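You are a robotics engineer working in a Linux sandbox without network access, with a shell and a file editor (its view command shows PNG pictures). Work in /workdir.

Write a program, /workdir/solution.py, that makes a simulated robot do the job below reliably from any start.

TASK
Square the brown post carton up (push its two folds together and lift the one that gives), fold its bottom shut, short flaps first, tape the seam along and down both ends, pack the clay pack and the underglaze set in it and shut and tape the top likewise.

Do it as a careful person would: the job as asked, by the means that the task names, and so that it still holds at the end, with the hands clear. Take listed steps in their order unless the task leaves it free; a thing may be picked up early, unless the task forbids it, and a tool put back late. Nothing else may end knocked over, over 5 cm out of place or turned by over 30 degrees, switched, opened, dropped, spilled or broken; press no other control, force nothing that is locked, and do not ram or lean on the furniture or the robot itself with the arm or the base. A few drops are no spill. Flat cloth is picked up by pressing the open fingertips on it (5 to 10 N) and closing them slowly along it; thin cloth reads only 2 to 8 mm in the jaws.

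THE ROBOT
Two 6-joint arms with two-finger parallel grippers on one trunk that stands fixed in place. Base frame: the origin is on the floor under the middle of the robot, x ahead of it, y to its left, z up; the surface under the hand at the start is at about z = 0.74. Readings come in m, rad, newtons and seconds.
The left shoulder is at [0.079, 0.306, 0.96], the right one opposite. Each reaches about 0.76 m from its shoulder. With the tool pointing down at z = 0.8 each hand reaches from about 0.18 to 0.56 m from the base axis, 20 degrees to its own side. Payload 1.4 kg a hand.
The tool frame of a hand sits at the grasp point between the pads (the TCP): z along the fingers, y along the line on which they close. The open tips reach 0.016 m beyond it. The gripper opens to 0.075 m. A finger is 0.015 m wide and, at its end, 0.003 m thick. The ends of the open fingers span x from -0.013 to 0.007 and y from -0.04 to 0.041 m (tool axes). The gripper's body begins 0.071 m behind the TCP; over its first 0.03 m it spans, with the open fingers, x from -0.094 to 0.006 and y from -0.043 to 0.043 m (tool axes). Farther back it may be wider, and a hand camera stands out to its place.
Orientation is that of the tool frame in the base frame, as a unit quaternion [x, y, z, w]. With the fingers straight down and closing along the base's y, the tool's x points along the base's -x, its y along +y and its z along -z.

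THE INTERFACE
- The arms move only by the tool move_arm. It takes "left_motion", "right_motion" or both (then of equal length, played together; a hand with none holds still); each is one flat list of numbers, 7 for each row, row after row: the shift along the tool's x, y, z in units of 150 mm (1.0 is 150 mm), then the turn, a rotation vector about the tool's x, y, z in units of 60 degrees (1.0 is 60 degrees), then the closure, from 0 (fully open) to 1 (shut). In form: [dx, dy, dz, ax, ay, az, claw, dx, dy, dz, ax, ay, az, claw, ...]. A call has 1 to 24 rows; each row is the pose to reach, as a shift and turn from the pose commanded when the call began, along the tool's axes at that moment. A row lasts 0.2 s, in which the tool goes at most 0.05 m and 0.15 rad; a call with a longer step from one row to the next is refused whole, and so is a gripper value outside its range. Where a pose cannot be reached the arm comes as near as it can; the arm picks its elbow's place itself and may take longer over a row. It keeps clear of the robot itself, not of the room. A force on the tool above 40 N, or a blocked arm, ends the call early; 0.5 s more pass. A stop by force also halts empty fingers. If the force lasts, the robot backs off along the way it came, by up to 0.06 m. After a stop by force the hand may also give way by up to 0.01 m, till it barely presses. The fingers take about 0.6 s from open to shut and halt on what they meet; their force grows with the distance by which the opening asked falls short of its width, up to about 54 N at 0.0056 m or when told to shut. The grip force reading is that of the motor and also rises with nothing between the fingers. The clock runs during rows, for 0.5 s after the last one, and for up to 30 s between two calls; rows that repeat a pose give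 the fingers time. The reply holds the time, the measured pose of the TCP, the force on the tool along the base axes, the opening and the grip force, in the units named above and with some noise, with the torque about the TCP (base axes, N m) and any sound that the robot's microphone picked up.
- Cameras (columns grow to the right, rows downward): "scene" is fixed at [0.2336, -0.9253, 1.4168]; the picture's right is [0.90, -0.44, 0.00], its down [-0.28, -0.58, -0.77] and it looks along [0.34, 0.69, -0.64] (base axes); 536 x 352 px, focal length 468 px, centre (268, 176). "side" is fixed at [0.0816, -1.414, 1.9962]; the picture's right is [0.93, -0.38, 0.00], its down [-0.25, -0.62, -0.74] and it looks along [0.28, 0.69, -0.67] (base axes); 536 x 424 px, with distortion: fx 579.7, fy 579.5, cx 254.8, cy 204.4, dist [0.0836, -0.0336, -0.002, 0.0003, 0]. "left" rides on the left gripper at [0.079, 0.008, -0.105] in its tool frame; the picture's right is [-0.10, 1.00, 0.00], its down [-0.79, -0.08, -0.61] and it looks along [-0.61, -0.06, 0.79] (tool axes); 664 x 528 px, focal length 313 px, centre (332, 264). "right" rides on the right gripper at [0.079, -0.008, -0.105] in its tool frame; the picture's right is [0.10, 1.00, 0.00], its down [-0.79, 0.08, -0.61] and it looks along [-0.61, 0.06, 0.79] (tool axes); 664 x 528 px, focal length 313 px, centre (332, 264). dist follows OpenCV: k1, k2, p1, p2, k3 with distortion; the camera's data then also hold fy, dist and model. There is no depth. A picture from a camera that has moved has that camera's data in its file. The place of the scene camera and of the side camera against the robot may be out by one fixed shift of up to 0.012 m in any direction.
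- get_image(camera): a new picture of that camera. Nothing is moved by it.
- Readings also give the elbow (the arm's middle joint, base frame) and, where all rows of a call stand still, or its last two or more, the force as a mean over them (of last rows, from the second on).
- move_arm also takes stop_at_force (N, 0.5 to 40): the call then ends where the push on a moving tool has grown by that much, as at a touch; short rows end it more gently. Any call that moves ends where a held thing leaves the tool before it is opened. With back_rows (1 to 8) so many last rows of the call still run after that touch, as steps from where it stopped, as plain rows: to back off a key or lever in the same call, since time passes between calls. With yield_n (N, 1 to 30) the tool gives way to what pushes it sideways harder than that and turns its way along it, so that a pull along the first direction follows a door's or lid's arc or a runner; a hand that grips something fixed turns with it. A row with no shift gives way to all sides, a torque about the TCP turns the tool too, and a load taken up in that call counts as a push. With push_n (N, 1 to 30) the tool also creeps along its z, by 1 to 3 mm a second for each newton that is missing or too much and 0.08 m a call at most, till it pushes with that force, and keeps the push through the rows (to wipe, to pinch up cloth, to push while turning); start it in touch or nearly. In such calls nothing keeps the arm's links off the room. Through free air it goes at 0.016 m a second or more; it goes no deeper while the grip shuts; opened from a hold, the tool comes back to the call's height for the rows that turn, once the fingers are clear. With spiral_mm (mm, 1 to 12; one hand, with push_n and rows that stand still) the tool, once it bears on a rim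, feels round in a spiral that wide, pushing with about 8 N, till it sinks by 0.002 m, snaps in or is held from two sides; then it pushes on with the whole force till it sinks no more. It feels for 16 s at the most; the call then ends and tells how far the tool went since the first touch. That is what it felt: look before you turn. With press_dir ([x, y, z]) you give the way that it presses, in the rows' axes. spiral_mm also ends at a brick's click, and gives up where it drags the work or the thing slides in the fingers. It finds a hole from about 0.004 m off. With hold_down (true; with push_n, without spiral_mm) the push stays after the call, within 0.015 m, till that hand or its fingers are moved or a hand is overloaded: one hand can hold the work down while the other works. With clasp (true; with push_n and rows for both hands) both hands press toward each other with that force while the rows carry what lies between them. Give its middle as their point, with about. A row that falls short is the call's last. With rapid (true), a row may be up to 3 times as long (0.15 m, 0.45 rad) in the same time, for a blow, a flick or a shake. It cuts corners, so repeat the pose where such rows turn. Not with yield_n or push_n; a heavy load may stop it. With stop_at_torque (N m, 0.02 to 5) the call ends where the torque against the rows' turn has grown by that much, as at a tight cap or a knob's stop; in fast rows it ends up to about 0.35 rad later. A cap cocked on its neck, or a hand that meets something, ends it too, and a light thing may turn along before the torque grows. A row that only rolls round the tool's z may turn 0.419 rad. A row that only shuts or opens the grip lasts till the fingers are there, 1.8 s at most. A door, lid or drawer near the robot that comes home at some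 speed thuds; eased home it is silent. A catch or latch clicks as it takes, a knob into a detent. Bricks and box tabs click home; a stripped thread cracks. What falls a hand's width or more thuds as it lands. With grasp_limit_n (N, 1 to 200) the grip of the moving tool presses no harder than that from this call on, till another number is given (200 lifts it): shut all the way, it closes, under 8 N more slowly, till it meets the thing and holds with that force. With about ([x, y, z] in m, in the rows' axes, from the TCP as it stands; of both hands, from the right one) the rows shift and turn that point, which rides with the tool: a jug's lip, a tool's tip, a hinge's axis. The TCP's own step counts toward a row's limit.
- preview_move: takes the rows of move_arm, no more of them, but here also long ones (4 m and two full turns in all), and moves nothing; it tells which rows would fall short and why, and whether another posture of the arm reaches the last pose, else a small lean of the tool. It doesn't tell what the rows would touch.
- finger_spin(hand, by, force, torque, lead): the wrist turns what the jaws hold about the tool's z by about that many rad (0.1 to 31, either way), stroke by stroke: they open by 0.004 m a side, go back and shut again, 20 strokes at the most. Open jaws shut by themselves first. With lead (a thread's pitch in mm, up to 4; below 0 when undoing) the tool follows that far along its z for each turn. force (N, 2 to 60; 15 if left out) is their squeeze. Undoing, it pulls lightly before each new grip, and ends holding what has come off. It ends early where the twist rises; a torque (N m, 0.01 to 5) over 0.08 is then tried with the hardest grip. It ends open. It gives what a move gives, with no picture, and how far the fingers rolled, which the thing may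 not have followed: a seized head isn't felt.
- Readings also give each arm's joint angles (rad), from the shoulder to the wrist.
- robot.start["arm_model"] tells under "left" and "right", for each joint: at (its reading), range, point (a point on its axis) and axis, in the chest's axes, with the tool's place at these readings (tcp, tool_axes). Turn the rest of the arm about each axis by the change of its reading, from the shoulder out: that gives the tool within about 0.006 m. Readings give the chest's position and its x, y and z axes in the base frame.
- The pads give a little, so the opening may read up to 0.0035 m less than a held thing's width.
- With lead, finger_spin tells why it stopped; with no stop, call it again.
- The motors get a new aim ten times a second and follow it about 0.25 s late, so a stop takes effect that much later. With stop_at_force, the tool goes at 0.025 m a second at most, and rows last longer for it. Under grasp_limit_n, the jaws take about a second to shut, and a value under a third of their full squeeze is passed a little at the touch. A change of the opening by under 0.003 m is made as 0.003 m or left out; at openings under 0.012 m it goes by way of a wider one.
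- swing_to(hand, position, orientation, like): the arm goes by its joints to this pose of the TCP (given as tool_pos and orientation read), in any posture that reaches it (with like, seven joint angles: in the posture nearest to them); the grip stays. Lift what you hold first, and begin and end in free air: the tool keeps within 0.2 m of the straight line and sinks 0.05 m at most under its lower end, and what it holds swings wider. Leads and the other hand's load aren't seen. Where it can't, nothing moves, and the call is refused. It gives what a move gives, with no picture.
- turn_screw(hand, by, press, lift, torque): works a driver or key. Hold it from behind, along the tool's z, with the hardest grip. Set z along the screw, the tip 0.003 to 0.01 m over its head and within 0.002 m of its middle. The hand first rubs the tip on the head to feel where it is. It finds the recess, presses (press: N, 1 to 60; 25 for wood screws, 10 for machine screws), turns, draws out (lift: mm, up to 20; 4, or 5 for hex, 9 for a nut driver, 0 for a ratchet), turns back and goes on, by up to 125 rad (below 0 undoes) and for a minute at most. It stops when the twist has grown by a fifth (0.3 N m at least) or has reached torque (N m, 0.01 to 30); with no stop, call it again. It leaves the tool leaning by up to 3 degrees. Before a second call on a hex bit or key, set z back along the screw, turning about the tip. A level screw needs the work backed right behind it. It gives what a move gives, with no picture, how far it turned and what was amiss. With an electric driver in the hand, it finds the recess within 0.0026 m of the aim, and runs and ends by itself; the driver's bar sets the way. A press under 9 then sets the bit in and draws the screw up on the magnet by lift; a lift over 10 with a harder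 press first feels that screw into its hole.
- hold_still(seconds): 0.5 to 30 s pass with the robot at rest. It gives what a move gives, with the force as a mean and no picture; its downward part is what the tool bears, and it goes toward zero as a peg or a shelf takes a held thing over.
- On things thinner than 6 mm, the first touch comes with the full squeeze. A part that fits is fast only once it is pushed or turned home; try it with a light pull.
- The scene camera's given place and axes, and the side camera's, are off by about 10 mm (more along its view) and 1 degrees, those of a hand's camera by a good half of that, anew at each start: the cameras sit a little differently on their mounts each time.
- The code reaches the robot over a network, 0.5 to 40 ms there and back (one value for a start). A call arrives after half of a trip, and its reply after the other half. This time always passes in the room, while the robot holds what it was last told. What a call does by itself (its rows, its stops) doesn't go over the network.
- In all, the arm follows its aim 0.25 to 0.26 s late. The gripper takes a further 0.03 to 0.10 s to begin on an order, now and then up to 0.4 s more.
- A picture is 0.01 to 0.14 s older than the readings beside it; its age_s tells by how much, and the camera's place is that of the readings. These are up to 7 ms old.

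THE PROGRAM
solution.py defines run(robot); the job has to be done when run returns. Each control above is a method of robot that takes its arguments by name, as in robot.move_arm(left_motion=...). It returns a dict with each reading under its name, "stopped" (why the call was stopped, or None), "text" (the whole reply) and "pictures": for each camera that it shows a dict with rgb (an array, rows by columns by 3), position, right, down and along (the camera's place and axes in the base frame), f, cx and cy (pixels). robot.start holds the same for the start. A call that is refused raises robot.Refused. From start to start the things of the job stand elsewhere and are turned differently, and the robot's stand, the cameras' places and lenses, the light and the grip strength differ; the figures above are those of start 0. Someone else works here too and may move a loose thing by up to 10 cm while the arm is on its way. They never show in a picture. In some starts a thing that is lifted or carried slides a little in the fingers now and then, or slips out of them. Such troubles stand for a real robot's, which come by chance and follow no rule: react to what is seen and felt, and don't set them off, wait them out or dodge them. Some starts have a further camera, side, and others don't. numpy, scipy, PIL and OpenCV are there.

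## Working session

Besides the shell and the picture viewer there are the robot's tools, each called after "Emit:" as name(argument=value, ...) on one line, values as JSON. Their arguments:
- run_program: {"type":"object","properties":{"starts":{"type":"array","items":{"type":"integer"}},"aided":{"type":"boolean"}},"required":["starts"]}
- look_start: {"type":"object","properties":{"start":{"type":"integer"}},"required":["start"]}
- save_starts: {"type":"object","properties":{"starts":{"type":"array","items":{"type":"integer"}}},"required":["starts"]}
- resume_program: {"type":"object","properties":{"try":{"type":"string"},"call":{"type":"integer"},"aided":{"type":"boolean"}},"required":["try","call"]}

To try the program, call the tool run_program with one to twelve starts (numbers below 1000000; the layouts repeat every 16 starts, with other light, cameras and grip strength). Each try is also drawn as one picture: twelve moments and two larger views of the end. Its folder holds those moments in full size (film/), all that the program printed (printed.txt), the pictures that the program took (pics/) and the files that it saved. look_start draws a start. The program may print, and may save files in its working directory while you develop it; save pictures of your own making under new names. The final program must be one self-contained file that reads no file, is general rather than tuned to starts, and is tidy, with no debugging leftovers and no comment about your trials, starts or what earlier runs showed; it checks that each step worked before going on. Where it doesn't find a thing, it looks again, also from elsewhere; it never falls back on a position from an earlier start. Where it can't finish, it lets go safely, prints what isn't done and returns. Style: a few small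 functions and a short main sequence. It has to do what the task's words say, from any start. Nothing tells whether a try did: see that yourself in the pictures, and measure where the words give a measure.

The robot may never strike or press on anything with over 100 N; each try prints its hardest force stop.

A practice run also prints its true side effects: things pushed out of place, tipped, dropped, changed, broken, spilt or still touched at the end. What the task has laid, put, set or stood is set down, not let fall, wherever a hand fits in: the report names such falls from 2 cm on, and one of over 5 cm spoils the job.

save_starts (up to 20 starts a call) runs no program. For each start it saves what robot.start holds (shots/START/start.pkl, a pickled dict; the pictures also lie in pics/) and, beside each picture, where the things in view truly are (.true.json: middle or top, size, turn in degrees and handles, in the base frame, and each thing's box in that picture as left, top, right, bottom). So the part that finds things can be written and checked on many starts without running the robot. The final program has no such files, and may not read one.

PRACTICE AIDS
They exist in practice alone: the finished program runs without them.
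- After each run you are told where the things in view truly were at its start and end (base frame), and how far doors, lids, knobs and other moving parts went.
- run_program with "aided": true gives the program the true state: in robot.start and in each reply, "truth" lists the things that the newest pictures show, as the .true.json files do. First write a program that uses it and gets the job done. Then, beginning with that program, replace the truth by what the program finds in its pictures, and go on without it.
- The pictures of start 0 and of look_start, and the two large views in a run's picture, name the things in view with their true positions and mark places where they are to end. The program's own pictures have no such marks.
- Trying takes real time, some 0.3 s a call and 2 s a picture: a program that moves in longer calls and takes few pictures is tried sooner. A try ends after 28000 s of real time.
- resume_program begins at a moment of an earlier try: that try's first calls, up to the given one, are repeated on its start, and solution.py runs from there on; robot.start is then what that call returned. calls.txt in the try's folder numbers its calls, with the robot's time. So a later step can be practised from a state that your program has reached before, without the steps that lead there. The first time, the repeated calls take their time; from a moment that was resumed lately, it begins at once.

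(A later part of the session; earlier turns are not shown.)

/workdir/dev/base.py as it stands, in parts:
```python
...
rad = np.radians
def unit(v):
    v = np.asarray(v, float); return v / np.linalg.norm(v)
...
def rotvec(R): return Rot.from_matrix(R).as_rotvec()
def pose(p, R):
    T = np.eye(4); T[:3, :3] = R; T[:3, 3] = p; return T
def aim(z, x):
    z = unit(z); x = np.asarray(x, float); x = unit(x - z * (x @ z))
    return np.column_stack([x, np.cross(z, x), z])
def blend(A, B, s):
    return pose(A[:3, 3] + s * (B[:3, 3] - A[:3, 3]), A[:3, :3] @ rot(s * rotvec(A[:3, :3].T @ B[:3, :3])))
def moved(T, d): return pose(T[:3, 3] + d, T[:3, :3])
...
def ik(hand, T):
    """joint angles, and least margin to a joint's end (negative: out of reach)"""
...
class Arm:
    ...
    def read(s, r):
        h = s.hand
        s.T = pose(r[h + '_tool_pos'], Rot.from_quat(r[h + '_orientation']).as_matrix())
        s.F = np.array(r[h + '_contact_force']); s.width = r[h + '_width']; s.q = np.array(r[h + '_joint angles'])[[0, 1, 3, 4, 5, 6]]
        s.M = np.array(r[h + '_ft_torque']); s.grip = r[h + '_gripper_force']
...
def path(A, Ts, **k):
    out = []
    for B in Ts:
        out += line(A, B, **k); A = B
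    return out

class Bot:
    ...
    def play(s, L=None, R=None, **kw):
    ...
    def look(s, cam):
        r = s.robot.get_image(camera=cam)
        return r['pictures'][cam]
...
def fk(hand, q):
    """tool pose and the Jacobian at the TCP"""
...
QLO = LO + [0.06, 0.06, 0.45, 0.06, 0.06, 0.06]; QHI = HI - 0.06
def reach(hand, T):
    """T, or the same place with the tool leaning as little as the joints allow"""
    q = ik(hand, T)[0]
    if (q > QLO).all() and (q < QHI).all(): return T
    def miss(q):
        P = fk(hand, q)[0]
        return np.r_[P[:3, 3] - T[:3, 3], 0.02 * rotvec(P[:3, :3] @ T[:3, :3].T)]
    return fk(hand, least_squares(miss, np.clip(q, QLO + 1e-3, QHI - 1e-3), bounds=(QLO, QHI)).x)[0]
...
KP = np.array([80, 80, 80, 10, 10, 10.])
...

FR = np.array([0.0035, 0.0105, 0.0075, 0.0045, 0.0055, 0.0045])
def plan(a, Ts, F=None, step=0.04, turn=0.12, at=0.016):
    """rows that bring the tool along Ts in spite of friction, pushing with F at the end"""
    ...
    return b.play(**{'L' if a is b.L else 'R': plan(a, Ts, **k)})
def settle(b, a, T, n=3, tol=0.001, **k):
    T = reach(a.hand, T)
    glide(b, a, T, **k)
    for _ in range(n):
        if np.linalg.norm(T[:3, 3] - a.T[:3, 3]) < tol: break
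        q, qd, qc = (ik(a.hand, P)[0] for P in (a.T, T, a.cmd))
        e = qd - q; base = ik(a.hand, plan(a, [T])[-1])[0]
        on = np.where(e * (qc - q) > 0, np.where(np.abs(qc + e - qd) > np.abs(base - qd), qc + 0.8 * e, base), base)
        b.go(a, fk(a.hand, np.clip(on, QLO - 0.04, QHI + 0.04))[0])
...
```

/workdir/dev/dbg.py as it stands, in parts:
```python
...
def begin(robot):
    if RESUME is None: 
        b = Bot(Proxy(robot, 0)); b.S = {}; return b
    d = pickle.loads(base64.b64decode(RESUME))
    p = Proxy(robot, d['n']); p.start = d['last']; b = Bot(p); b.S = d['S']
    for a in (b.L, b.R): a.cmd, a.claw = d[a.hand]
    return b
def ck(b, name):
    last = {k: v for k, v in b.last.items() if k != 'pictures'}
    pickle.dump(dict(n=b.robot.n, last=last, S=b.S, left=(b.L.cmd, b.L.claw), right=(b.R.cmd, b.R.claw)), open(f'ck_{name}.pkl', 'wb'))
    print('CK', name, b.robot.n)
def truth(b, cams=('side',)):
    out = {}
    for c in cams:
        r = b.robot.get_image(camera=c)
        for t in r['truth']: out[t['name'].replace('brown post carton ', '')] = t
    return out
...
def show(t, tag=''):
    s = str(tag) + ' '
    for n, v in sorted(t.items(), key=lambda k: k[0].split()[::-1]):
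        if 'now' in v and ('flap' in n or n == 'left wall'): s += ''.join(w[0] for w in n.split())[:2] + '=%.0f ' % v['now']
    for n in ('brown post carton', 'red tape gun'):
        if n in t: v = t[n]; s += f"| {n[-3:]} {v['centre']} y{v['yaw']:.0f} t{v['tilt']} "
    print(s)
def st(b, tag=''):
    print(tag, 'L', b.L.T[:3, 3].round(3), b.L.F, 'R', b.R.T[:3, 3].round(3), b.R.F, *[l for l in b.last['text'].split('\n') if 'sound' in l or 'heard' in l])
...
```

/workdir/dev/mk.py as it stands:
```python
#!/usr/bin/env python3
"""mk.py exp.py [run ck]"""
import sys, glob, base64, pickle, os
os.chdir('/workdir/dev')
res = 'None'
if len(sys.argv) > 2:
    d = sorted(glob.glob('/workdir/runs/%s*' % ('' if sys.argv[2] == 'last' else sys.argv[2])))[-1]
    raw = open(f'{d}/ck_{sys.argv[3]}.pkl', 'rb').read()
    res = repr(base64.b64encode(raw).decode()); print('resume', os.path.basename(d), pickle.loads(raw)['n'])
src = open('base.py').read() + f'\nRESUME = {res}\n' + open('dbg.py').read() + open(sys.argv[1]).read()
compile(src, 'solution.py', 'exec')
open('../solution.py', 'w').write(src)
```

View /workdir/v/a.png

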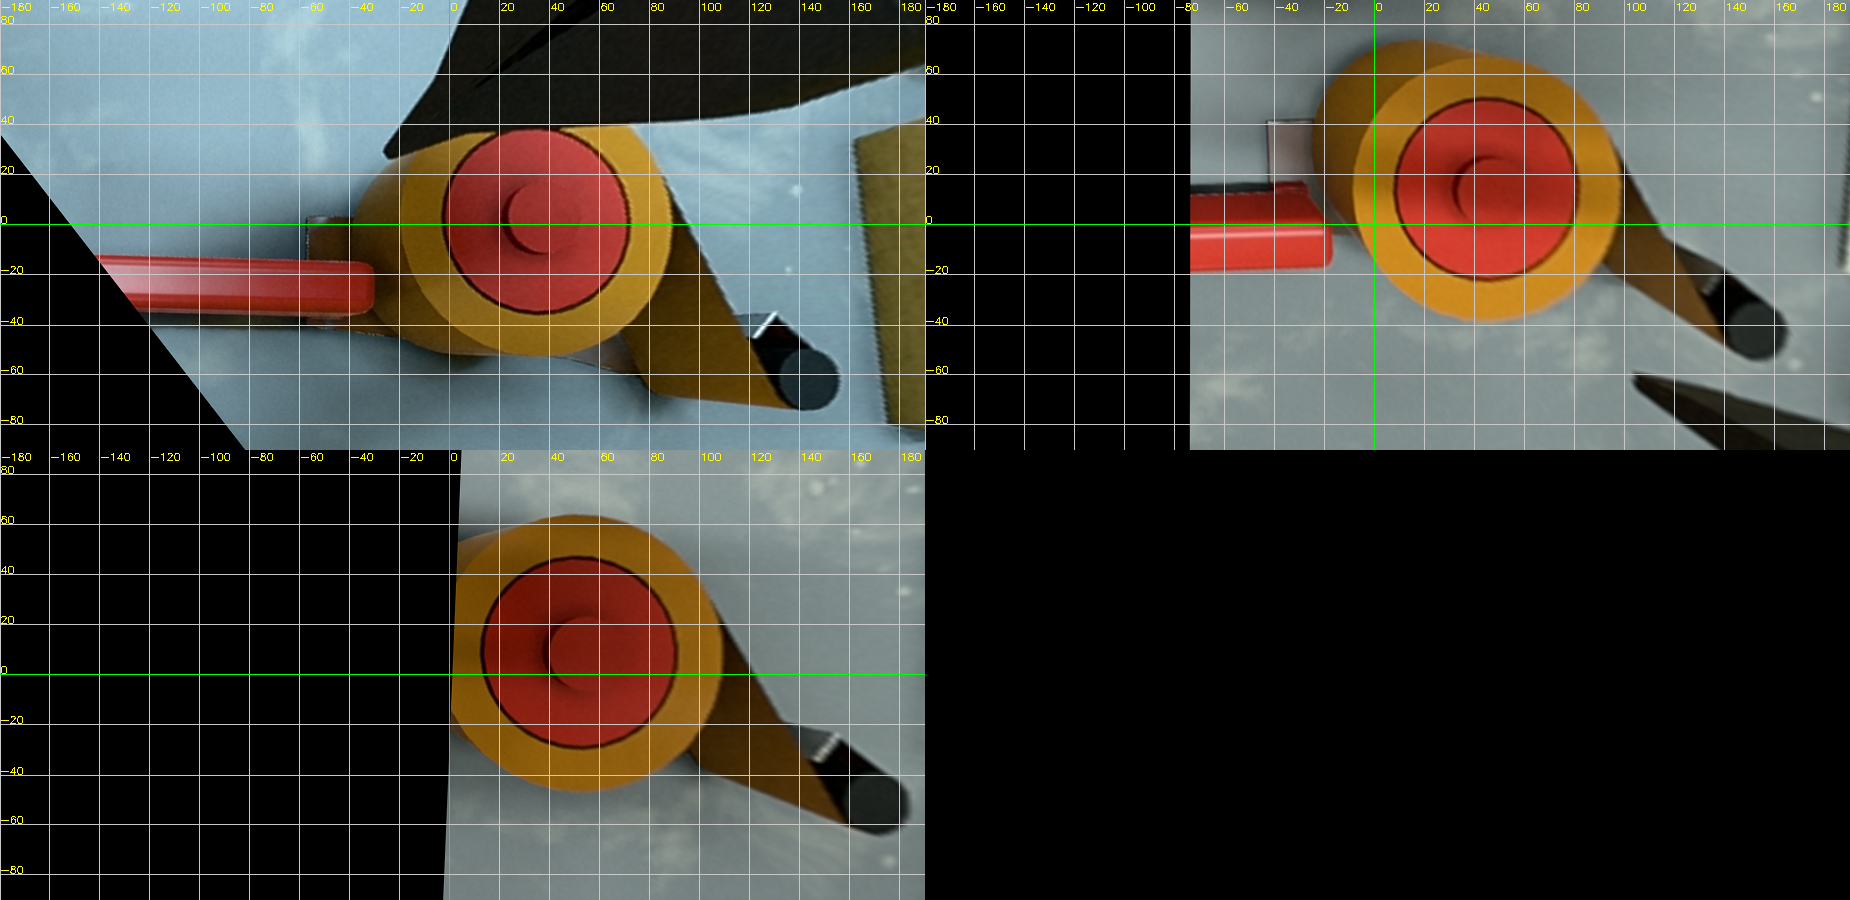

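View /workdir/v/b.png

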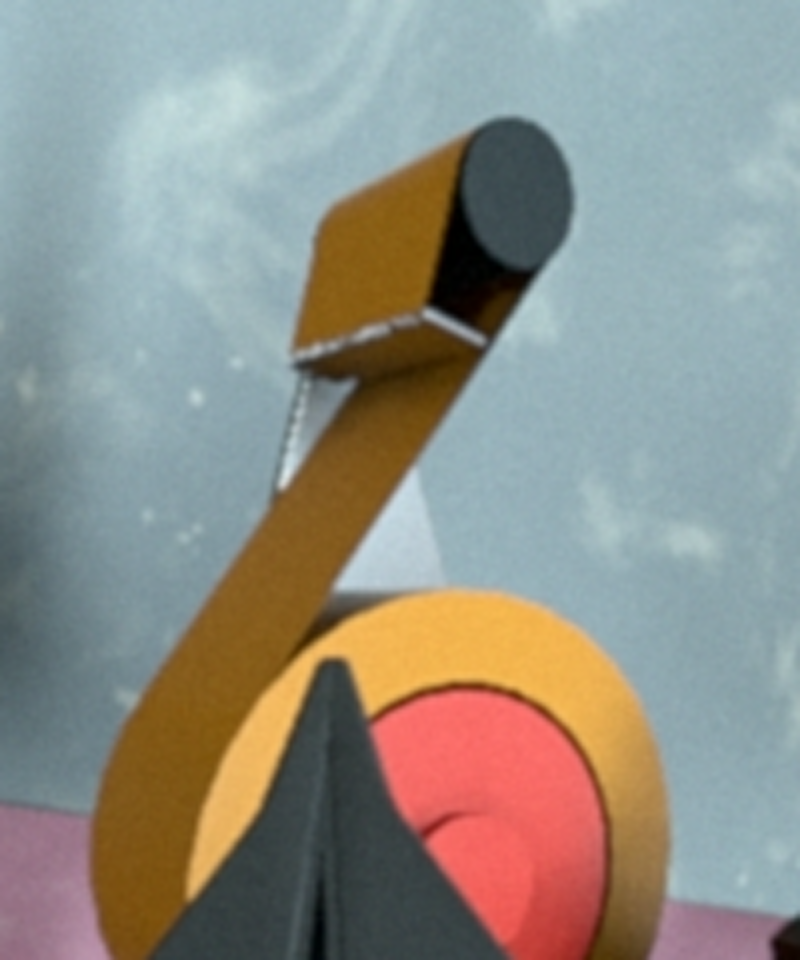

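```bash
cd /workdir/dev; cat > s1.py <<'E'
exec(open('base.py').read())
import itertools
def tip(p, z, x, back=0.016):
    R = aim(z, x); return pose(np.asarray(p) - back * R[:, 2], R)
def clasp(c,u,beta,phi,sx):
    v=np.cross(Z,u); d=np.cos(phi)*v-np.sin(phi)*Z
    return [tip(c-sg*0.113*u, sg*np.cos(beta)*u+np.sin(beta)*d, sx*d) for sg in (1,-1)]
for cx,cy,cz in ((0.40,-0.05,0.82),(0.40,-0.05,0.9),(0.45,-0.05,0.82),(0.45,-0.05,0.9),(0.45,-0.05,0.96),(0.5,-0.05,0.9),(0.45,-0.2,0.82),(0.45,-0.2,0.9),(0.52,-0.25,0.82)):
  for beta in (20,35,50):
    s=''
    for sx in (1,-1):
      ok=[ph for ph in range(-120,181,5) if min(ik(h,T)[1] for h,T in zip(('left','right'),clasp(np.array([cx,cy,cz]),-Y,rad(beta),rad(ph),sx)))>0.08]
      s+=' sx%+d: %s'%(sx,(min(ok),max(ok)) if ok else None)
    print(cx,cy,cz,beta,s)
E
python3 s1.py
cat > s2.py <<'E'
exec(open('base.py').read())
import itertools
ROLLER=np.array([0.1415,-0.0505,0])
def grip(alpha,rev,gx=-0.085):
    z=np.array([np.sin(alpha),0,-np.cos(alpha)]); y=Y*(-1 if rev else 1)
    return pose([gx,-0.017,0],np.column_stack([np.cross(y,z),y,z]))
def gun(p,s,lean):
    gx=-np.cos(lean)*Z-np.sin(lean)*s; gz=np.cross(Z,s); R=np.column_stack([gx,np.cross(gz,gx),gz])
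    return pose(p-R@ROLLER,R)
res=[]
for rev in (0,1):
 for alpha in range(-30,61,15):
  best=[]
  G=grip(rad(alpha),rev)
  for psi in range(-180,180,15):
   s=np.array([np.cos(rad(psi)),np.sin(rad(psi)),0])
   for cx in (0.38,0.42,0.46,0.5):
    for cy in (0,-0.05,-0.1,-0.15,-0.2):
     m=9
     for top in (0.847,0.923):
      c=np.array([cx,cy,top])
      for (a,h,l) in ((-0.125,-0.05,10),(-0.125,0.012,15),(0,0.012,40),(0.125,0.012,60),(0.125,-0.055,62)):
        m=min(m,ik('right',gun(c+a*s+h*Z,s,rad(l))@G)[1])
        if m<-0.3: break
     best.append((round(m,2),psi,cx,cy))
  best.sort(reverse=True); print(rev,alpha,best[:3], 'psi ok',sorted({b[1] for b in best if b[0]>0.12}))
E
python3 s2.py
```

```text
0.4 -0.05 0.82 20  sx+1: (40, 125) sx-1: (25, 135)
0.4 -0.05 0.82 35  sx+1: (35, 125) sx-1: (30, 130)
0.4 -0.05 0.82 50  sx+1: (30, 120) sx-1: (30, 125)
0.4 -0.05 0.9 20  sx+1: (20, 110) sx-1: (15, 85)
0.4 -0.05 0.9 35  sx+1: (20, 115) sx-1: (15, 120)
0.4 -0.05 0.9 50  sx+1: (25, 110) sx-1: (20, 115)
0.45 -0.05 0.82 20  sx+1: (30, 115) sx-1: (15, 120)
0.45 -0.05 0.82 35  sx+1: (30, 115) sx-1: (20, 120)
0.45 -0.05 0.82 50  sx+1: (25, 115) sx-1: (25, 115)
0.45 -0.05 0.9 20  sx+1: (15, 105) sx-1: (5, 110)
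0.45 -0.05 0.9 35  sx+1: (15, 105) sx-1: (10, 110)
0.45 -0.05 0.9 50  sx+1: (15, 105) sx-1: (15, 110)
0.45 -0.05 0.96 20  sx+1: (5, 95) sx-1: (0, 100)
0.45 -0.05 0.96 35  sx+1: (5, 100) sx-1: (0, 105)
0.45 -0.05 0.96 50  sx+1: (5, 95) sx-1: (5, 100)
0.5 -0.05 0.9 20  sx+1: (10, 100) sx-1: (0, 105)
0.5 -0.05 0.9 35  sx+1: (10, 100) sx-1: (5, 105)
0.5 -0.05 0.9 50  sx+1: (10, 95) sx-1: (10, 100)
0.45 -0.2 0.82 20  sx+1: None sx-1: None
0.45 -0.2 0.82 35  sx+1: None sx-1: (15, 40)
0.45 -0.2 0.82 50  sx+1: (20, 100) sx-1: (15, 35)
0.45 -0.2 0.9 20  sx+1: None sx-1: None
0.45 -0.2 0.9 35  sx+1: (5, 5) sx-1: (10, 40)
0.45 -0.2 0.9 50  sx+1: (10, 90) sx-1: (5, 35)
0.52 -0.25 0.82 20  sx+1: None sx-1: None
0.52 -0.25 0.82 35  sx+1: None sx-1: (10, 40)
0.52 -0.25 0.82 50  sx+1: (10, 25) sx-1: (5, 40)
0 -30 [(np.float64(-0.33), 165, 0.5, -0.05), (np.float64(-0.34), 165, 0.5, -0.1), (np.float64(-0.4), -180, 0.42, 0)] psi ok []
0 -15 [(np.float64(-0.3), -165, 0.42, 0), (np.float64(-0.31), 165, 0.5, -0.15), (np.float64(-0.36), -180, 0.5, -0.1)] psi ok []
0 0 [(np.float64(-0.91), 165, 0.5, 0), (np.float64(-0.91), 165, 0.5, -0.05), (np.float64(-0.91), 165, 0.5, -0.1)] psi ok []
0 15 [(np.float64(-0.2), -165, 0.38, -0.05), (np.float64(-0.31), -180, 0.5, 0), (np.float64(-0.31), -180, 0.46, -0.15)] psi ok []
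0 30 [(np.float64(-0.13), 165, 0.5, -0.05), (np.float64(-0.13), 165, 0.5, -0.1), (np.float64(-0.13), 150, 0.5, -0.2)] psi ok []
0 45 [(np.float64(-0.28), -180, 0.42, 0), (np.float64(-0.29), 165, 0.5, -0.1), (np.float64(-0.3), 165, 0.5, -0.05)] psi ok []
0 60 [(np.float64(-0.3), 135, 0.5, -0.15), (np.float64(-0.3), 135, 0.46, -0.15), (np.float64(-0.3), 135, 0.42, -0.15)] psi ok []
1 -30 [(np.float64(-0.26), 135, 0.5, 0), (np.float64(-0.3), 120, 0.5, 0), (np.float64(-0.31), -180, 0.5, 0)] psi ok []
1 -15 [(np.float64(0.16), 120, 0.5, 0), (np.float64(0.12), 120, 0.5, -0.05), (np.float64(0.11), 105, 0.5, 0)] psi ok [120]
1 0 [(np.float64(0.65), 120, 0.46, 0), (np.float64(0.6), 120, 0.5, 0), (np.float64(0.59), 105, 0.5, -0.1)] psi ok [75, 90, 105, 120, 135]
1 15 [(np.float64(0.66), 135, 0.5, 0), (np.float64(0.64), 135, 0.5, -0.05), (np.float64(0.58), 135, 0.46, 0)] psi ok [90, 105, 120, 135, 150, 165]
1 30 [(np.float64(0.43), 150, 0.42, 0), (np.float64(0.43), 150, 0.42, -0.05), (np.float64(0.42), 165, 0.38, -0.05)] psi ok [105, 120, 135, 150, 165]
1 45 [(np.float64(0.3), 150, 0.38, -0.1), (np.float64(0.3), 135, 0.42, -0.2), (np.float64(0.25), 150, 0.38, -0.05)] psi ok [135, 150]
1 60 [(np.float64(-0.24), 165, 0.38, -0.15), (np.float64(-0.24), 150, 0.42, -0.2), (np.float64(-0.25), 165, 0.38, -0.1)] psi ok []
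```

```bash
cd /workdir/dev; cat >> base.py <<'E'
def both(b, Ls, Rs, FL=None, FR=None, **k):
    return b.play(L=plan(b.L, Ls, F=FL, **k), R=plan(b.R, Rs, F=FR, **k))
E
cat > t1.py <<'E'
def clasp(c, u, phi, gap=0.113, beta=rad(35)):
    v = np.cross(Z, u); d = np.cos(phi) * v - np.sin(phi) * Z
    return [tip(c - sg * gap * u, sg * np.cos(beta) * u + np.sin(beta) * d, -d) for sg in (1, -1)]
def run(robot):
    b = begin(robot); R, L = b.R, b.L
    c = np.array([0.521, -0.006, 0.828]); u = unit([0.017, -1, 0])
    L.claw = R.claw = 0.0
    Tl, Tr = clasp(c, u, rad(20), 0.15)
    b.play(L=plan(L, [moved(L.T, 0.1 * Z - 0.03 * X), moved(L.T, 0.13 * Z + 0.2 * Y), moved(Tl, 0.1 * Z - 0.05 * X), Tl]), R=plan(R, [moved(Tr, 0.05 * Z), Tr])); st(b)
    b.look('left'); b.look('right')
    Tl, Tr = clasp(c, u, rad(20), 0.115)
    both(b, [Tl], [Tr], step=0.01); st(b)
    f = 5
    Tl, Tr = clasp(c, u, rad(20))
    both(b, [Tl], [Tr], f * u, -f * u); st(b, 'clasp'); show(truth(b, ['scene']))
    c1 = np.array([0.45, -0.03, 0.91])
    P = [clasp(c + (c1 - c) * s, u, rad(20)) for s in np.linspace(0, 1, 8)]
    both(b, [p[0] for p in P], [p[1] for p in P], f * u, -f * u); st(b, 'lift'); show(truth(b, ['scene']))
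    P = [clasp(c1, u, rad(ph)) for ph in np.linspace(25, 110, 18)]
    both(b, [p[0] for p in P], [p[1] for p in P], f * u, -f * u); st(b, 'turn'); show(truth(b, ['scene']))
    P = [clasp(c1 + s * np.array([-0.02, 0, -0.04]), u, rad(110)) for s in np.linspace(0, 1, 8)]
    both(b, [p[0] for p in P], [p[1] for p in P], f * u, -f * u); st(b, 'down'); show(truth(b, ['scene']))
    c2 = c1 + [-0.02, 0, -0.04]
    Tl, Tr = clasp(c2, u, rad(110), 0.15)
    both(b, [Tl], [Tr], step=0.01); st(b, 'free'); t = truth(b, ['scene', 'side']); show(t)
    for k in t.values(): print(k['name'], k.get('centre'))
    ck(b, 'up')
E
python3 mk.py t1.py 013 d
```

```text
resume 013_start4 84
```

Emit:
resume_program(try="013_start4", call=84, aided=true)

```text
start 4: the program ran to its end; ended at 180 s after 16 calls; force stops 0; side effects: post carton back top is still touched; picture: runs/016_start4/film.png
truly, at the start (base frame, m): brown post carton middle [0.503, -0.067, 0.742], turned -91.0 degrees; clay pack middle [0.441, 0.291, 0.757], turned -136.0 degrees; brown post carton inside top [0.459, -0.066, 0.818], turned -91.0 degrees; underglaze set middle [0.432, 0.163, 0.758], turned 16.0 degrees; red tape gun middle [0.511, -0.511, 0.769], turned 27.0 degrees; brown post carton left bottom flap middle [0.419, -0.03, 0.748], turned to 0.0 degrees (shut 90.0, open 0.0); brown post carton front bottom flap middle [0.415, -0.065, 0.742], turned to 0.0 degrees (shut 90.0, open 0.0); brown post carton left wall middle [0.504, -0.032, 0.748], turned to 2.0 degrees (shut 90.0, open 0.0); brown post carton right bottom flap middle [0.414, -0.25, 0.744], turned to -0.0 degrees (shut 90.0, open 0.0); brown post carton back bottom flap middle [0.411, -0.215, 0.751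], turned to 0.0 degrees (shut 90.0, open 0.0); brown post carton right wall middle [0.499, -0.252, 0.744], turned to 2.0 degrees (shut 90.0, open 0.0); brown post carton left top flap middle [0.589, -0.034, 0.748], turned to 0.0 degrees (shut 90.0, open 0.0); brown post carton back wall middle [0.5, -0.217, 0.751], turned to 178.0 degrees (shut 90.0, open 0.0); brown post carton front top flap middle [0.592, -0.069, 0.742], turned to 0.0 degrees (shut 90.0, open 0.0); cloths class drawer middle [0.434, -0.892, 1.005], slid to 0.0 (shut 0.0, open 0.176); kidneys class drawer middle [0.434, -0.892, 0.897], slid to 0.0 (shut 0.0, open 0.176)
truly, at the end (base frame, m): brown post carton middle [0.411, 0.011, 0.742], turned -90.0 degrees; clay pack middle [0.441, 0.291, 0.757], turned -136.0 degrees; underglaze set middle [0.432, 0.163, 0.758], turned 16.0 degrees; brown post carton left wall middle [0.411, 0.074, 0.803], turned to 50.0 degrees (shut 90.0, open 0.0); brown post carton right wall middle [0.411, -0.149, 0.8], turned to 50.0 degrees (shut 90.0, open 0.0); brown post carton right top flap middle [0.496, -0.149, 0.8], turned to -0.0 degrees (shut 90.0, open 0.0); brown post carton left top flap middle [0.496, 0.073, 0.803], turned to 0.3 degrees (shut 90.0, open 0.0); brown post carton back wall middle [0.411, -0.086, 0.861], turned to 130.0 degrees (shut 90.0, open 0.0); brown post carton back top flap middle [0.5, -0.086, 0.86], turned to 1.4 degrees (shut 90.0, open 0.0); brown post carton left bottom flap middle [0.326, 0.073, 0.803], turned to 1.3 degrees (shut 90.0, open 0.0); brown post carton right bottom flap middle [0.326, -0.149, 0.8], turned to -0.0 degrees (shut 90.0, open 0.0); brown post carton back bottom flap middle [0.322, -0.086, 0.86],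 turned to 0.1 degrees (shut 90.0, open 0.0); brown post carton front top flap middle [0.5, 0.011, 0.743], turned to 0.8 degrees (shut 90.0, open 0.0); brown post carton front bottom flap middle [0.322, 0.011, 0.743], turned to 0.8 degrees (shut 90.0, open 0.0); red tape gun middle [0.511, -0.511, 0.769], turned 27.0 degrees; carton leaflet middle [0.826, -0.261, 0.873], turned -86.0 degrees
truly, parts that move: brown post carton left bottom flap turns from 90 (shut) to 0 (open) degrees: 0 at the start, 0 to 1.3 on the way, 1.3 at the end; brown post carton front bottom flap turns from 90 (shut) to 0 (open) degrees: 0 at the start, 0 to 0.8 on the way, 0.8 at the end; brown post carton left wall turns from 90 (shut) to 0 (open) degrees: 2 at the start, 2 to 92.5 on the way, 50 at the end; brown post carton right bottom flap turns from 90 (shut) to 0 (open) degrees: -0 at the start, -0 to -0 on the way, -0 at the end; brown post carton back bottom flap turns from 90 (shut) to 0 (open) degrees: 0 at the start, 0 to 0.1 on the way, 0.1 at the end; brown post carton right wall turns from 90 (shut) to 0 (open) degrees: 2 at the start, 2 to 92.5 on the way, 50 at the end; brown post carton left top flap turns from 90 (shut) to 0 (open) degrees: 0 at the start, 0 to 0.4 on the way, 0.3 at the end; brown post carton back wall turns from 90 (shut) to 0 (open) degrees: 178 at the start, 87.5 to 178 on the way, 130 at the end
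 L [0.511 0.156 0.831] [-2.4 -0.5  2.5] R [ 0.515 -0.169  0.832] [-1.4  0.1  2.3]
 L [0.511 0.123 0.832] [2.1 0.5 0.1] R [ 0.514 -0.134  0.83 ] [-0.5 -1.3  1.7]
clasp L [0.511 0.121 0.832] [0.5 5.1 1.1] R [ 0.514 -0.132  0.832] [ 1.1 -4.8 -1.1]
 bb=0 fb=0 lb=1 rb=-0 bt=0 ft=0 lt=-0 rt=-0 lw=91 | ton [0.522, -0.009, 0.742] y-89 t0 | gun [0.511, -0.511, 0.769] y27 t0 
lift L [0.439 0.098 0.911] [ 2.9  5.3 -2.8] R [ 0.444 -0.158  0.91 ] [ 1.7 -3.1 -1.9]
 bb=0 fb=0 lb=1 rb=-0 bt=0 ft=0 lt=-0 rt=-0 lw=90 | ton [0.45, -0.032, 0.822] y-88 t1 | gun [0.511, -0.511, 0.769] y27 t0 
turn L [0.449 0.084 0.924] [-1.5 -0.1  0.4] R [ 0.454 -0.144  0.923] [ 2.7 -0.6 -1.1]
 bb=0 fb=1 lb=1 rb=-0 bt=0 ft=1 lt=-0 rt=-0 lw=76 | ton [0.412, 0.008, 0.742] y-90 t0 
down L [0.44  0.08  0.906] [ 3.2 -0.9  4.9] R [ 0.445 -0.148  0.903] [ 3.  -4.4  5.6]
 bb=0 fb=1 lb=1 rb=-0 bt=7 ft=1 lt=0 rt=-0 lw=70 | ton [0.412, 0.008, 0.742] y-90 t0 | gun [0.511, -0.511, 0.769] y27 t0 
free L [0.431 0.132 0.879] [-3.5 -1.9  0.1] R [ 0.439 -0.192  0.883] [-2.5  0.5  1.5]
 bb=0 fb=1 lb=1 rb=-0 bt=1 ft=1 lt=0 rt=-0 lw=50 | ton [0.411, 0.011, 0.742] y-90 t0 | gun [0.511, -0.511, 0.769] y27 t0 
brown post carton [0.411, 0.011, 0.742]
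clay pack [0.441, 0.291, 0.757]
brown post carton inside None
underglaze set [0.432, 0.163, 0.758]
brown post carton left wall [0.411, 0.074, 0.803]
brown post carton right wall [0.411, -0.149, 0.8]
brown post carton right top flap [0.496, -0.149, 0.8]
brown post carton left top flap [0.496, 0.073, 0.803]
brown post carton back wall [0.411, -0.086, 0.861]
brown post carton back top flap [0.5, -0.086, 0.86]
brown post carton left bottom flap [0.326, 0.073, 0.803]
brown post carton right bottom flap [0.326, -0.149, 0.8]
brown post carton back bottom flap [0.322, -0.086, 0.86]
brown post carton front top flap [0.5, 0.011, 0.743]
brown post carton front bottom flap [0.322, 0.011, 0.743]
red tape gun [0.511, -0.511, 0.769]
carton leaflet [0.826, -0.261, 0.873]
CK up 100
```

```bash
cd /workdir; python3 dev/mon.py 016 scene 3 1.6 160,40,460,280
```

```text
/workdir/runs/016_start4 6 (768, 1440, 3)
```

View /workdir/v/a.png

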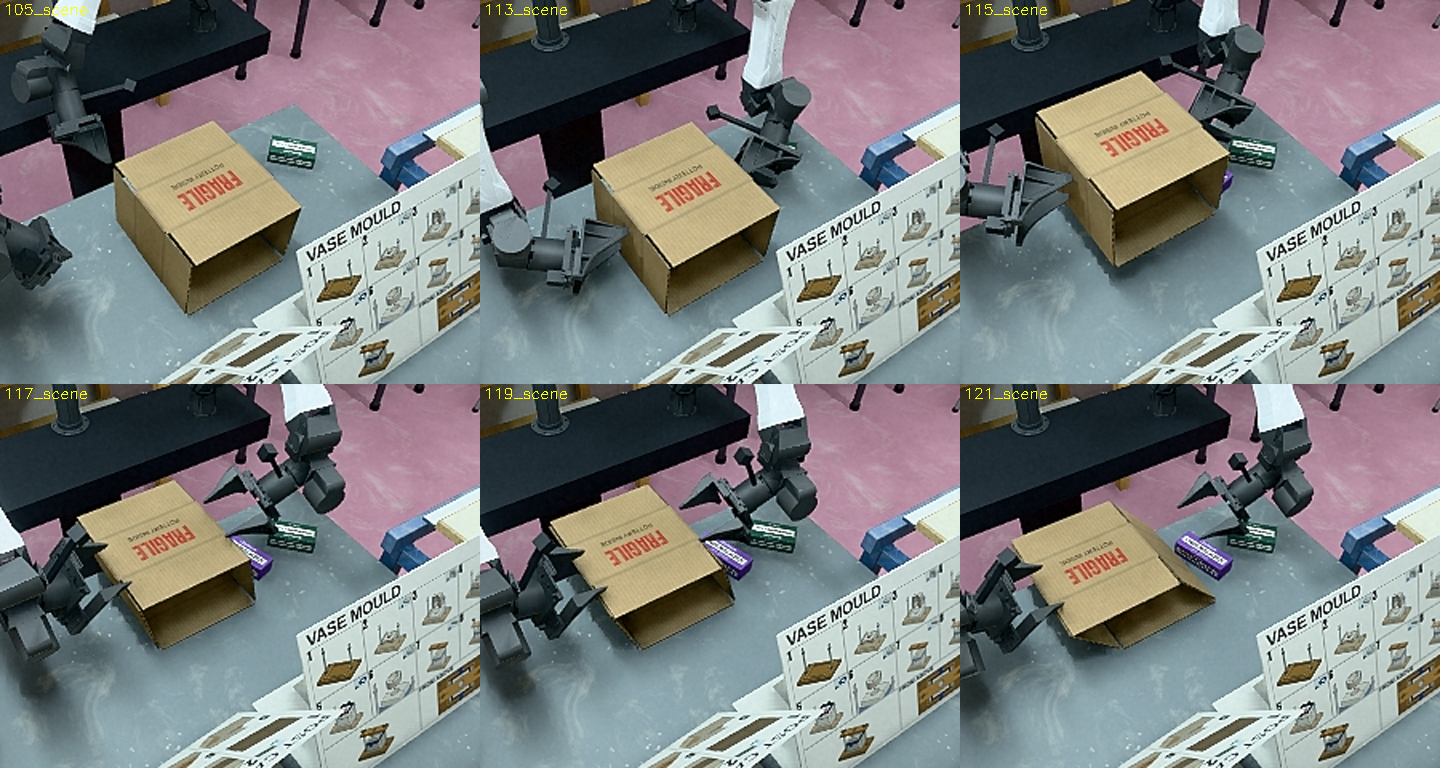

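```bash
cd /workdir/dev; python3 - <<'E'
s=open('base.py').read()
i=s.index("FR = np.array"); j=s.index("def settle")
s=s[:i]+'''FRIC = np.array([0.0035, 0.0105, 0.0075, 0.0045, 0.0055, 0.0045])
def steps(A, B, step, turn):
    return max(1, int(np.ceil(max(np.linalg.norm(B[:3, 3] - A[:3, 3]) / step, np.linalg.norm(rotvec(A[:3, :3].T @ B[:3, :3])) / turn))))
def split(ways, step, turn):
    """ways of equal length, each with its start first, cut into equal numbers of short steps"""
    out = [[] for _ in ways]
    for i in range(1, len(ways[0])):
        n = max(steps(w[i - 1], w[i], step, turn) for w in ways)
        for o, w in zip(out, ways): o += [blend(w[i - 1], w[i], (k + 1) / n) for k in range(n)]
    return out
def lead(a, way, F=None, at=0.016):
    """commands that take the soft arm along the way against friction and its load, pushing with F"""
    out, prev, drag = [], ik(a.hand, a.T)[0], np.zeros(6)
    for T in way:
        T = reach(a.hand, T); q = ik(a.hand, T)[0]; J = fk(a.hand, q)[1]
        drag = np.clip(drag + 4 * (q - prev), -FRIC, FRIC); prev = q
        off = drag.copy()
        if F is not None:
            f = F(T) if callable(F) else F
            off += J.T @ np.r_[f, np.cross(T[:3, :3] @ (at * Z if np.isscalar(at) else at), f)] / KP
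        if a.load is not None:
            m, c = a.load; off += J.T @ np.r_[m * 9.81 * Z, np.cross(T[:3, :3] @ c, m * 9.81 * Z)] / KP
        out.append(fk(a.hand, np.clip(q + off, QLO - 0.04, QHI + 0.04))[0])
    return out
def plan(a, Ts, F=None, step=0.04, turn=0.12, at=0.016):
    return path(a.cmd, lead(a, split([[a.T, *Ts]], step, turn)[0], F, at), step=0.049, turn=0.148)
def glide(b, a, *Ts, **k):
    return b.play(**{'L' if a is b.L else 'R': plan(a, Ts, **k)})
def both(b, Ls, Rs, FL=None, FR=None, step=0.04, turn=0.12):
    wl, wr = split([[b.L.T, *Ls], [b.R.T, *Rs]], step, turn)
    return b.play(*split([[b.L.cmd, *lead(b.L, wl, FL)], [b.R.cmd, *lead(b.R, wr, FR)]], 0.049, 0.148))
'''+s[j:s.index("def both(b, Ls, Rs, FL=None, FR=None, **k)")]
open('base.py','w').write(s)
s=open('t1.py').read()
s=s.replace("f = 5","f = 8").replace("""    P = [clasp(c1, u, rad(ph)) for ph in np.linspace(25, 110, 18)]
    both(b, [p[0] for p in P], [p[1] for p in P], f * u, -f * u); st(b, 'turn'); show(truth(b, ['scene']))
""","""    for p0 in (20, 42.5, 65, 87.5):
        P = [clasp(c1, u, rad(ph)) for ph in np.linspace(p0, p0 + 22.5, 6)]
        both(b, [p[0] for p in P], [p[1] for p in P], f * u, -f * u); st(b, 'turn'); show(truth(b, ['scene']))
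""")
open('t1.py','w').write(s)
E
python3 mk.py t1.py 013 d
```

```text
resume 013_start4 84
```

Emit:
resume_program(try="013_start4", call=84, aided=true)

```text
start 4: the program ran to its end; ended at 183 s after 22 calls; force stops 0; side effects: post carton back top is still touched; picture: runs/017_start4/film.png
truly, at the start (base frame, m): brown post carton middle [0.503, -0.067, 0.742], turned -91.0 degrees; clay pack middle [0.441, 0.291, 0.757], turned -136.0 degrees; brown post carton inside top [0.459, -0.066, 0.818], turned -91.0 degrees; underglaze set middle [0.432, 0.163, 0.758], turned 16.0 degrees; red tape gun middle [0.511, -0.511, 0.769], turned 27.0 degrees; brown post carton left bottom flap middle [0.419, -0.03, 0.748], turned to 0.0 degrees (shut 90.0, open 0.0); brown post carton front bottom flap middle [0.415, -0.065, 0.742], turned to 0.0 degrees (shut 90.0, open 0.0); brown post carton left wall middle [0.504, -0.032, 0.748], turned to 2.0 degrees (shut 90.0, open 0.0); brown post carton right bottom flap middle [0.414, -0.25, 0.744], turned to -0.0 degrees (shut 90.0, open 0.0); brown post carton back bottom flap middle [0.411, -0.215, 0.751], turned to 0.0 degrees (shut 90.0, open 0.0); brown post carton right wall middle [0.499, -0.252, 0.744], turned to 2.0 degrees (shut 90.0, open 0.0); brown post carton left top flap middle [0.589, -0.034, 0.748], turned to 0.0 degrees (shut 90.0, open 0.0); brown post carton back wall middle [0.5, -0.217, 0.751], turned to 178.0 degrees (shut 90.0, open 0.0); brown post carton front top flap middle [0.592, -0.069, 0.742], turned to 0.0 degrees (shut 90.0, open 0.0); cloths class drawer middle [0.434, -0.892, 1.005], slid to 0.0 (shut 0.0, open 0.176); kidneys class drawer middle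 [0.434, -0.892, 0.897], slid to 0.0 (shut 0.0, open 0.176)
truly, at the end (base frame, m): brown post carton middle [0.42, 0.006, 0.745], turned -87.0 degrees; clay pack middle [0.441, 0.291, 0.757], turned -136.0 degrees; underglaze set middle [0.432, 0.163, 0.758], turned 16.0 degrees; brown post carton left wall middle [0.418, 0.125, 0.821], turned to 94.9 degrees (shut 90.0, open 0.0); brown post carton back wall middle [0.429, 0.02, 0.898], turned to 85.1 degrees (shut 90.0, open 0.0); brown post carton right wall middle [0.431, -0.099, 0.822], turned to 94.9 degrees (shut 90.0, open 0.0); brown post carton left top flap middle [0.502, 0.129, 0.816], turned to -0.0 degrees (shut 90.0, open 0.0); brown post carton back top flap middle [0.517, 0.025, 0.891], turned to 1.9 degrees (shut 90.0, open 0.0); brown post carton right top flap middle [0.515, -0.094, 0.816], turned to -0.0 degrees (shut 90.0, open 0.0); brown post carton right bottom flap middle [0.346, -0.104, 0.827], turned to -0.0 degrees (shut 90.0, open 0.0); brown post carton left bottom flap middle [0.333, 0.119, 0.827], turned to 1.3 degrees (shut 90.0, open 0.0); brown post carton back bottom flap middle [0.34, 0.015, 0.903], turned to 0.1 degrees (shut 90.0, open 0.0); brown post carton front top flap middle [0.508, 0.011, 0.742], turned to 3.7 degrees (shut 90.0, open 0.0); brown post carton front bottom flap middle [0.331, 0.001, 0.751], turned to 0.7 degrees (shut 90.0, open 0.0); red tape gun middle [0.511, -0.511, 0.769], turned 27.0 degrees; carton leaflet middle [0.826, -0.261, 0.873], turned -86.0 degrees
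truly, parts that move: brown post carton left bottom flap turns from 90 (shut) to 0 (open) degrees: 0 at the start, 0 to 1.3 on the way, 1.3 at the end; brown post carton front bottom flap turns from 90 (shut) to 0 (open) degrees: 0 at the start, 0 to 0.8 on the way, 0.7 at the end; brown post carton left wall turns from 90 (shut) to 0 (open) degrees: 2 at the start, 2 to 94.9 on the way, 94.9 at the end; brown post carton right bottom flap turns from 90 (shut) to 0 (open) degrees: -0 at the start, -0 to -0 on the way, -0 at the end; brown post carton back bottom flap turns from 90 (shut) to 0 (open) degrees: 0 at the start, 0 to 0.1 on the way, 0.1 at the end; brown post carton right wall turns from 90 (shut) to 0 (open) degrees: 2 at the start, 2 to 94.9 on the way, 94.9 at the end; brown post carton left top flap turns from 90 (shut) to 0 (open) degrees: 0 at the start, 0 to 0 on the way, -0 at the end; brown post carton back wall turns from 90 (shut) to 0 (open) degrees: 178 at the start, 85.1 to 178 on the way, 85.1 at the end
.9] R [ 0.514 -0.134  0.83 ] [ 0.1 -0.7  1.7]
clasp L [0.51  0.12  0.832] [-2.4  9.3  3.4] R [ 0.513 -0.132  0.832] [ 1.4 -7.5 -0.8]
 bb=0 fb=0 lb=1 rb=-0 bt=0 ft=0 lt=-0 rt=-0 lw=90 | ton [0.521, -0.009, 0.742] y-89 t0 | gun [0.511, -0.511, 0.769] y27 t0 
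lift L [0.437 0.096 0.911] [ 1.5  7.4 -4.1] R [ 0.444 -0.157  0.912] [ 1.7 -7.7 -1.9]
 bb=0 fb=0 lb=1 rb=-0 bt=0 ft=0 lt=-0 rt=-0 lw=89 | ton [0.449, -0.032, 0.822] y-88 t1 | gun [0.511, -0.511, 0.769] y27 t0 
turn L [0.432 0.085 0.922] [-0.9  1.2 -1. ] R [ 0.436 -0.143  0.918] [-0.8 -0.2 -0.7]
 bb=0 fb=1 lb=1 rb=-0 bt=0 ft=1 lt=-0 rt=-0 lw=60 | ton [0.434, -0.019, 0.788] y-81 t25 | gun [0.511, -0.511, 0.769] y27 t0 
turn L [0.435 0.081 0.926] [-0.9  1.4 -0.3] R [ 0.439 -0.141  0.924] [-1.1 -0.6  0.3]
 bb=0 fb=1 lb=1 rb=-0 bt=0 ft=1 lt=-0 rt=-0 lw=60 | ton [0.426, -0.01, 0.782] y-83 t22 | gun [0.511, -0.511, 0.769] y27 t0 
turn L [0.44  0.079 0.928] [-3.   0.6  0.4] R [ 0.444 -0.137  0.928] [-2.   0.3 -0.1]
 bb=0 fb=1 lb=1 rb=-0 bt=0 ft=1 lt=-0 rt=-0 lw=79 | ton [0.42, 0.006, 0.742] y-87 t0 | gun [0.511, -0.511, 0.769] y27 t0 
turn L [0.445 0.078 0.928] [1.3 0.7 0.6] R [ 0.452 -0.137  0.927] [-2.7 -0.4  0.3]
 bb=0 fb=1 lb=1 rb=-0 bt=0 ft=1 lt=-0 rt=-0 lw=79 | ton [0.42, 0.006, 0.742] y-87 t0 
down L [0.442 0.074 0.918] [3.6 0.3 7.2] R [ 0.444 -0.143  0.906] [ 2.1 -3.8  5.5]
 bb=0 fb=1 lb=1 rb=-0 bt=3 ft=1 lt=-0 rt=-0 lw=76 | ton [0.42, 0.006, 0.742] y-87 t0 | gun [0.511, -0.511, 0.769] y27 t0 
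free L [0.447 0.127 0.92 ] [-0.9 -1.   8.1] R [ 0.437 -0.194  0.879] [-0.4  0.  -0.5]
 bb=0 fb=1 lb=1 rb=-0 bt=2 ft=4 lt=-0 rt=-0 lw=95 | ton [0.42, 0.006, 0.745] y-87 t4 | gun [0.511, -0.511, 0.769] y27 t0 
brown post carton [0.42, 0.006, 0.745]
clay pack [0.441, 0.291, 0.757]
brown post carton inside None
underglaze set [0.432, 0.163, 0.758]
brown post carton left wall [0.418, 0.125, 0.821]
brown post carton back wall [0.429, 0.02, 0.898]
brown post carton right wall [0.431, -0.099, 0.822]
brown post carton left top flap [0.502, 0.129, 0.816]
brown post carton back top flap [0.517, 0.025, 0.891]
brown post carton right top flap [0.515, -0.094, 0.816]
brown post carton right bottom flap [0.346, -0.104, 0.827]
brown post carton left bottom flap [0.333, 0.119, 0.827]
brown post carton back bottom flap [0.34, 0.015, 0.903]
brown post carton front top flap [0.508, 0.011, 0.742]
brown post carton front bottom flap [0.331, 0.001, 0.751]
red tape gun [0.511, -0.511, 0.769]
carton leaflet [0.826, -0.261, 0.873]
CK up 106
```

```bash
cd /workdir; python3 dev/mon.py last scene@2: 4 1.4 160,40,460,280
```

```text
/workdir/runs/017_start4 7 (672, 1680, 3)
```

View /workdir/v/a.png

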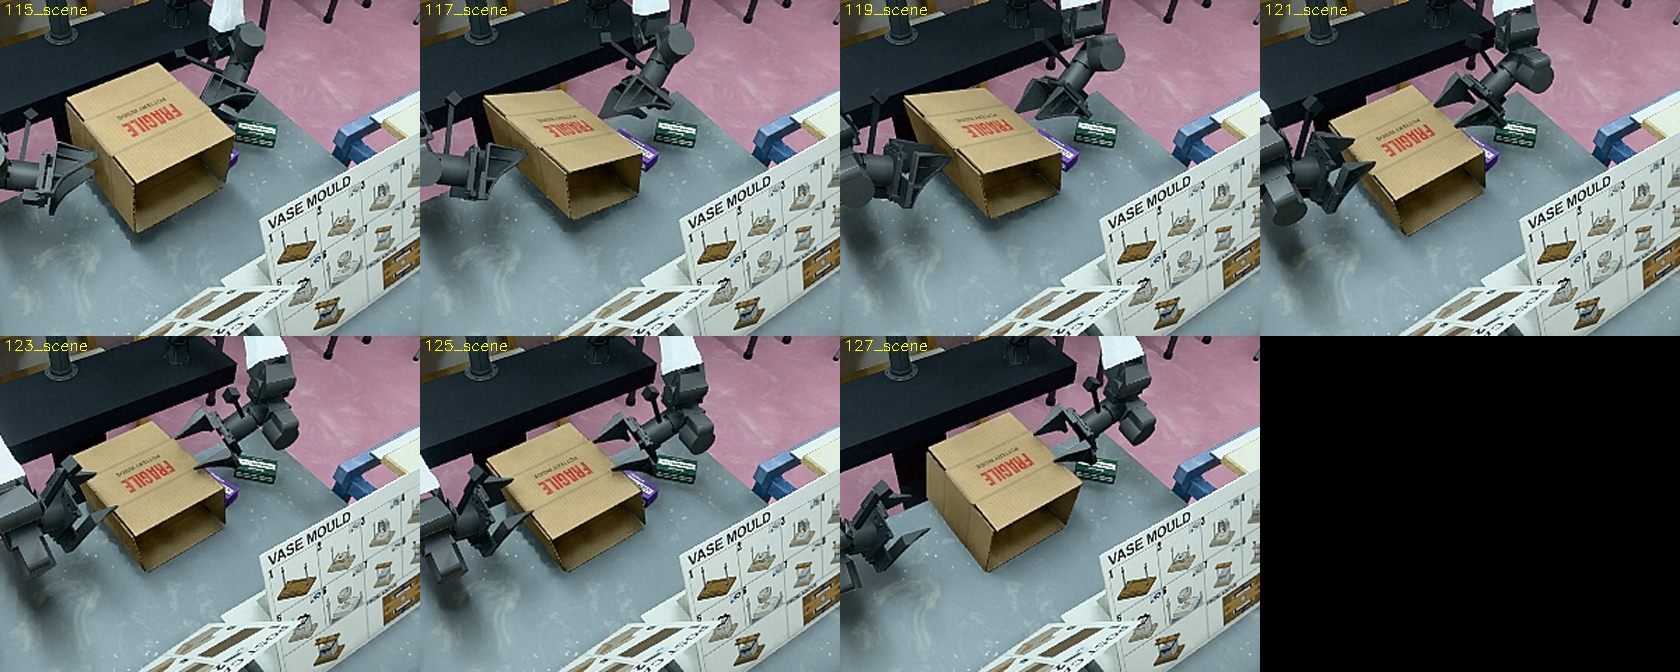

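```bash
cd /workdir/dev; cat > s3.py <<'E'
exec(open('base.py').read())
def pinch(p,u,phi,gam,sg):
    v=np.cross(Z,u); d=np.cos(phi)*v-np.sin(phi)*Z; z=np.cos(gam)*d-np.sin(gam)*u
    return pose(p,aim(z,sg*u))
for p0 in ([0.414,-0.004,0.895],[0.30,-0.01,0.895],[0.41,-0.24,0.895],[0.33,-0.14,0.895]):
  for gam in (-20,0,20,40):
    for sg in (1,-1):
      f=lambda p:[ph for ph in range(-30,130,2) if ik('right',pinch(np.array(p),-Y,rad(ph),rad(gam),sg))[1]>0.06]
      g=lambda o:(min(o),max(o)) if o else None
      print(p0,gam,sg,g(f(p0)),[g(f(p)) for p in ([0.35,-0.1,0.975],[0.35,-0.2,0.975],[0.42,-0.1,0.975])])
E
python3 s3.py
```

```text
[0.414, -0.004, 0.895] -20 1 (0, 68) [(0, 78), (2, 90), (-2, 74)]
[0.414, -0.004, 0.895] -20 -1 (2, 4) [(2, 4), (10, 90), (0, 12)]
[0.414, -0.004, 0.895] 0 1 (0, 90) [(0, 94), (4, 98), (-2, 86)]
[0.414, -0.004, 0.895] 0 -1 (6, 20) [(2, 22), (18, 98), (2, 92)]
[0.414, -0.004, 0.895] 20 1 (4, 106) [(2, 106), (16, 102), (0, 96)]
[0.414, -0.004, 0.895] 20 -1 (10, 40) [(10, 110), (18, 104), (2, 102)]
[0.414, -0.004, 0.895] 40 1 (10, 122) [(8, 116), (20, 104), (2, 106)]
[0.414, -0.004, 0.895] 40 -1 (12, 56) [(4, 122), (2, 108), (0, 112)]
[0.3, -0.01, 0.895] -20 1 (8, 84) [(0, 78), (2, 90), (-2, 74)]
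[0.3, -0.01, 0.895] -20 -1 None [(2, 4), (10, 90), (0, 12)]
[0.3, -0.01, 0.895] 0 1 (2, 108) [(0, 94), (4, 98), (-2, 86)]
[0.3, -0.01, 0.895] 0 -1 (6, 8) [(2, 22), (18, 98), (2, 92)]
[0.3, -0.01, 0.895] 20 1 (8, 126) [(2, 106), (16, 102), (0, 96)]
[0.3, -0.01, 0.895] 20 -1 (14, 22) [(10, 110), (18, 104), (2, 102)]
[0.3, -0.01, 0.895] 40 1 (16, 128) [(8, 116), (20, 104), (2, 106)]
[0.3, -0.01, 0.895] 40 -1 (22, 36) [(4, 122), (2, 108), (0, 112)]
[0.41, -0.24, 0.895] -20 1 (8, 104) [(0, 78), (2, 90), (-2, 74)]
[0.41, -0.24, 0.895] -20 -1 (14, 104) [(2, 4), (10, 90), (0, 12)]
[0.41, -0.24, 0.895] 0 1 (14, 108) [(0, 94), (4, 98), (-2, 86)]
[0.41, -0.24, 0.895] 0 -1 (18, 108) [(2, 22), (18, 98), (2, 92)]
[0.41, -0.24, 0.895] 20 1 (18, 108) [(2, 106), (16, 102), (0, 96)]
[0.41, -0.24, 0.895] 20 -1 (16, 112) [(10, 110), (18, 104), (2, 102)]
[0.41, -0.24, 0.895] 40 1 (16, 108) [(8, 116), (20, 104), (2, 106)]
[0.41, -0.24, 0.895] 40 -1 (10, 112) [(4, 122), (2, 108), (0, 112)]
[0.33, -0.14, 0.895] -20 1 (2, 104) [(0, 78), (2, 90), (-2, 74)]
[0.33, -0.14, 0.895] -20 -1 None [(2, 4), (10, 90), (0, 12)]
[0.33, -0.14, 0.895] 0 1 (8, 114) [(0, 94), (4, 98), (-2, 86)]
[0.33, -0.14, 0.895] 0 -1 (28, 116) [(2, 22), (18, 98), (2, 92)]
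[0.33, -0.14, 0.895] 20 1 (24, 122) [(2, 106), (16, 102), (0, 96)]
[0.33, -0.14, 0.895] 20 -1 (36, 126) [(10, 110), (18, 104), (2, 102)]
[0.33, -0.14, 0.895] 40 1 (36, 128) [(8, 116), (20, 104), (2, 106)]
[0.33, -0.14, 0.895] 40 -1 (30, 128) [(4, 122), (2, 108), (0, 112)]
```

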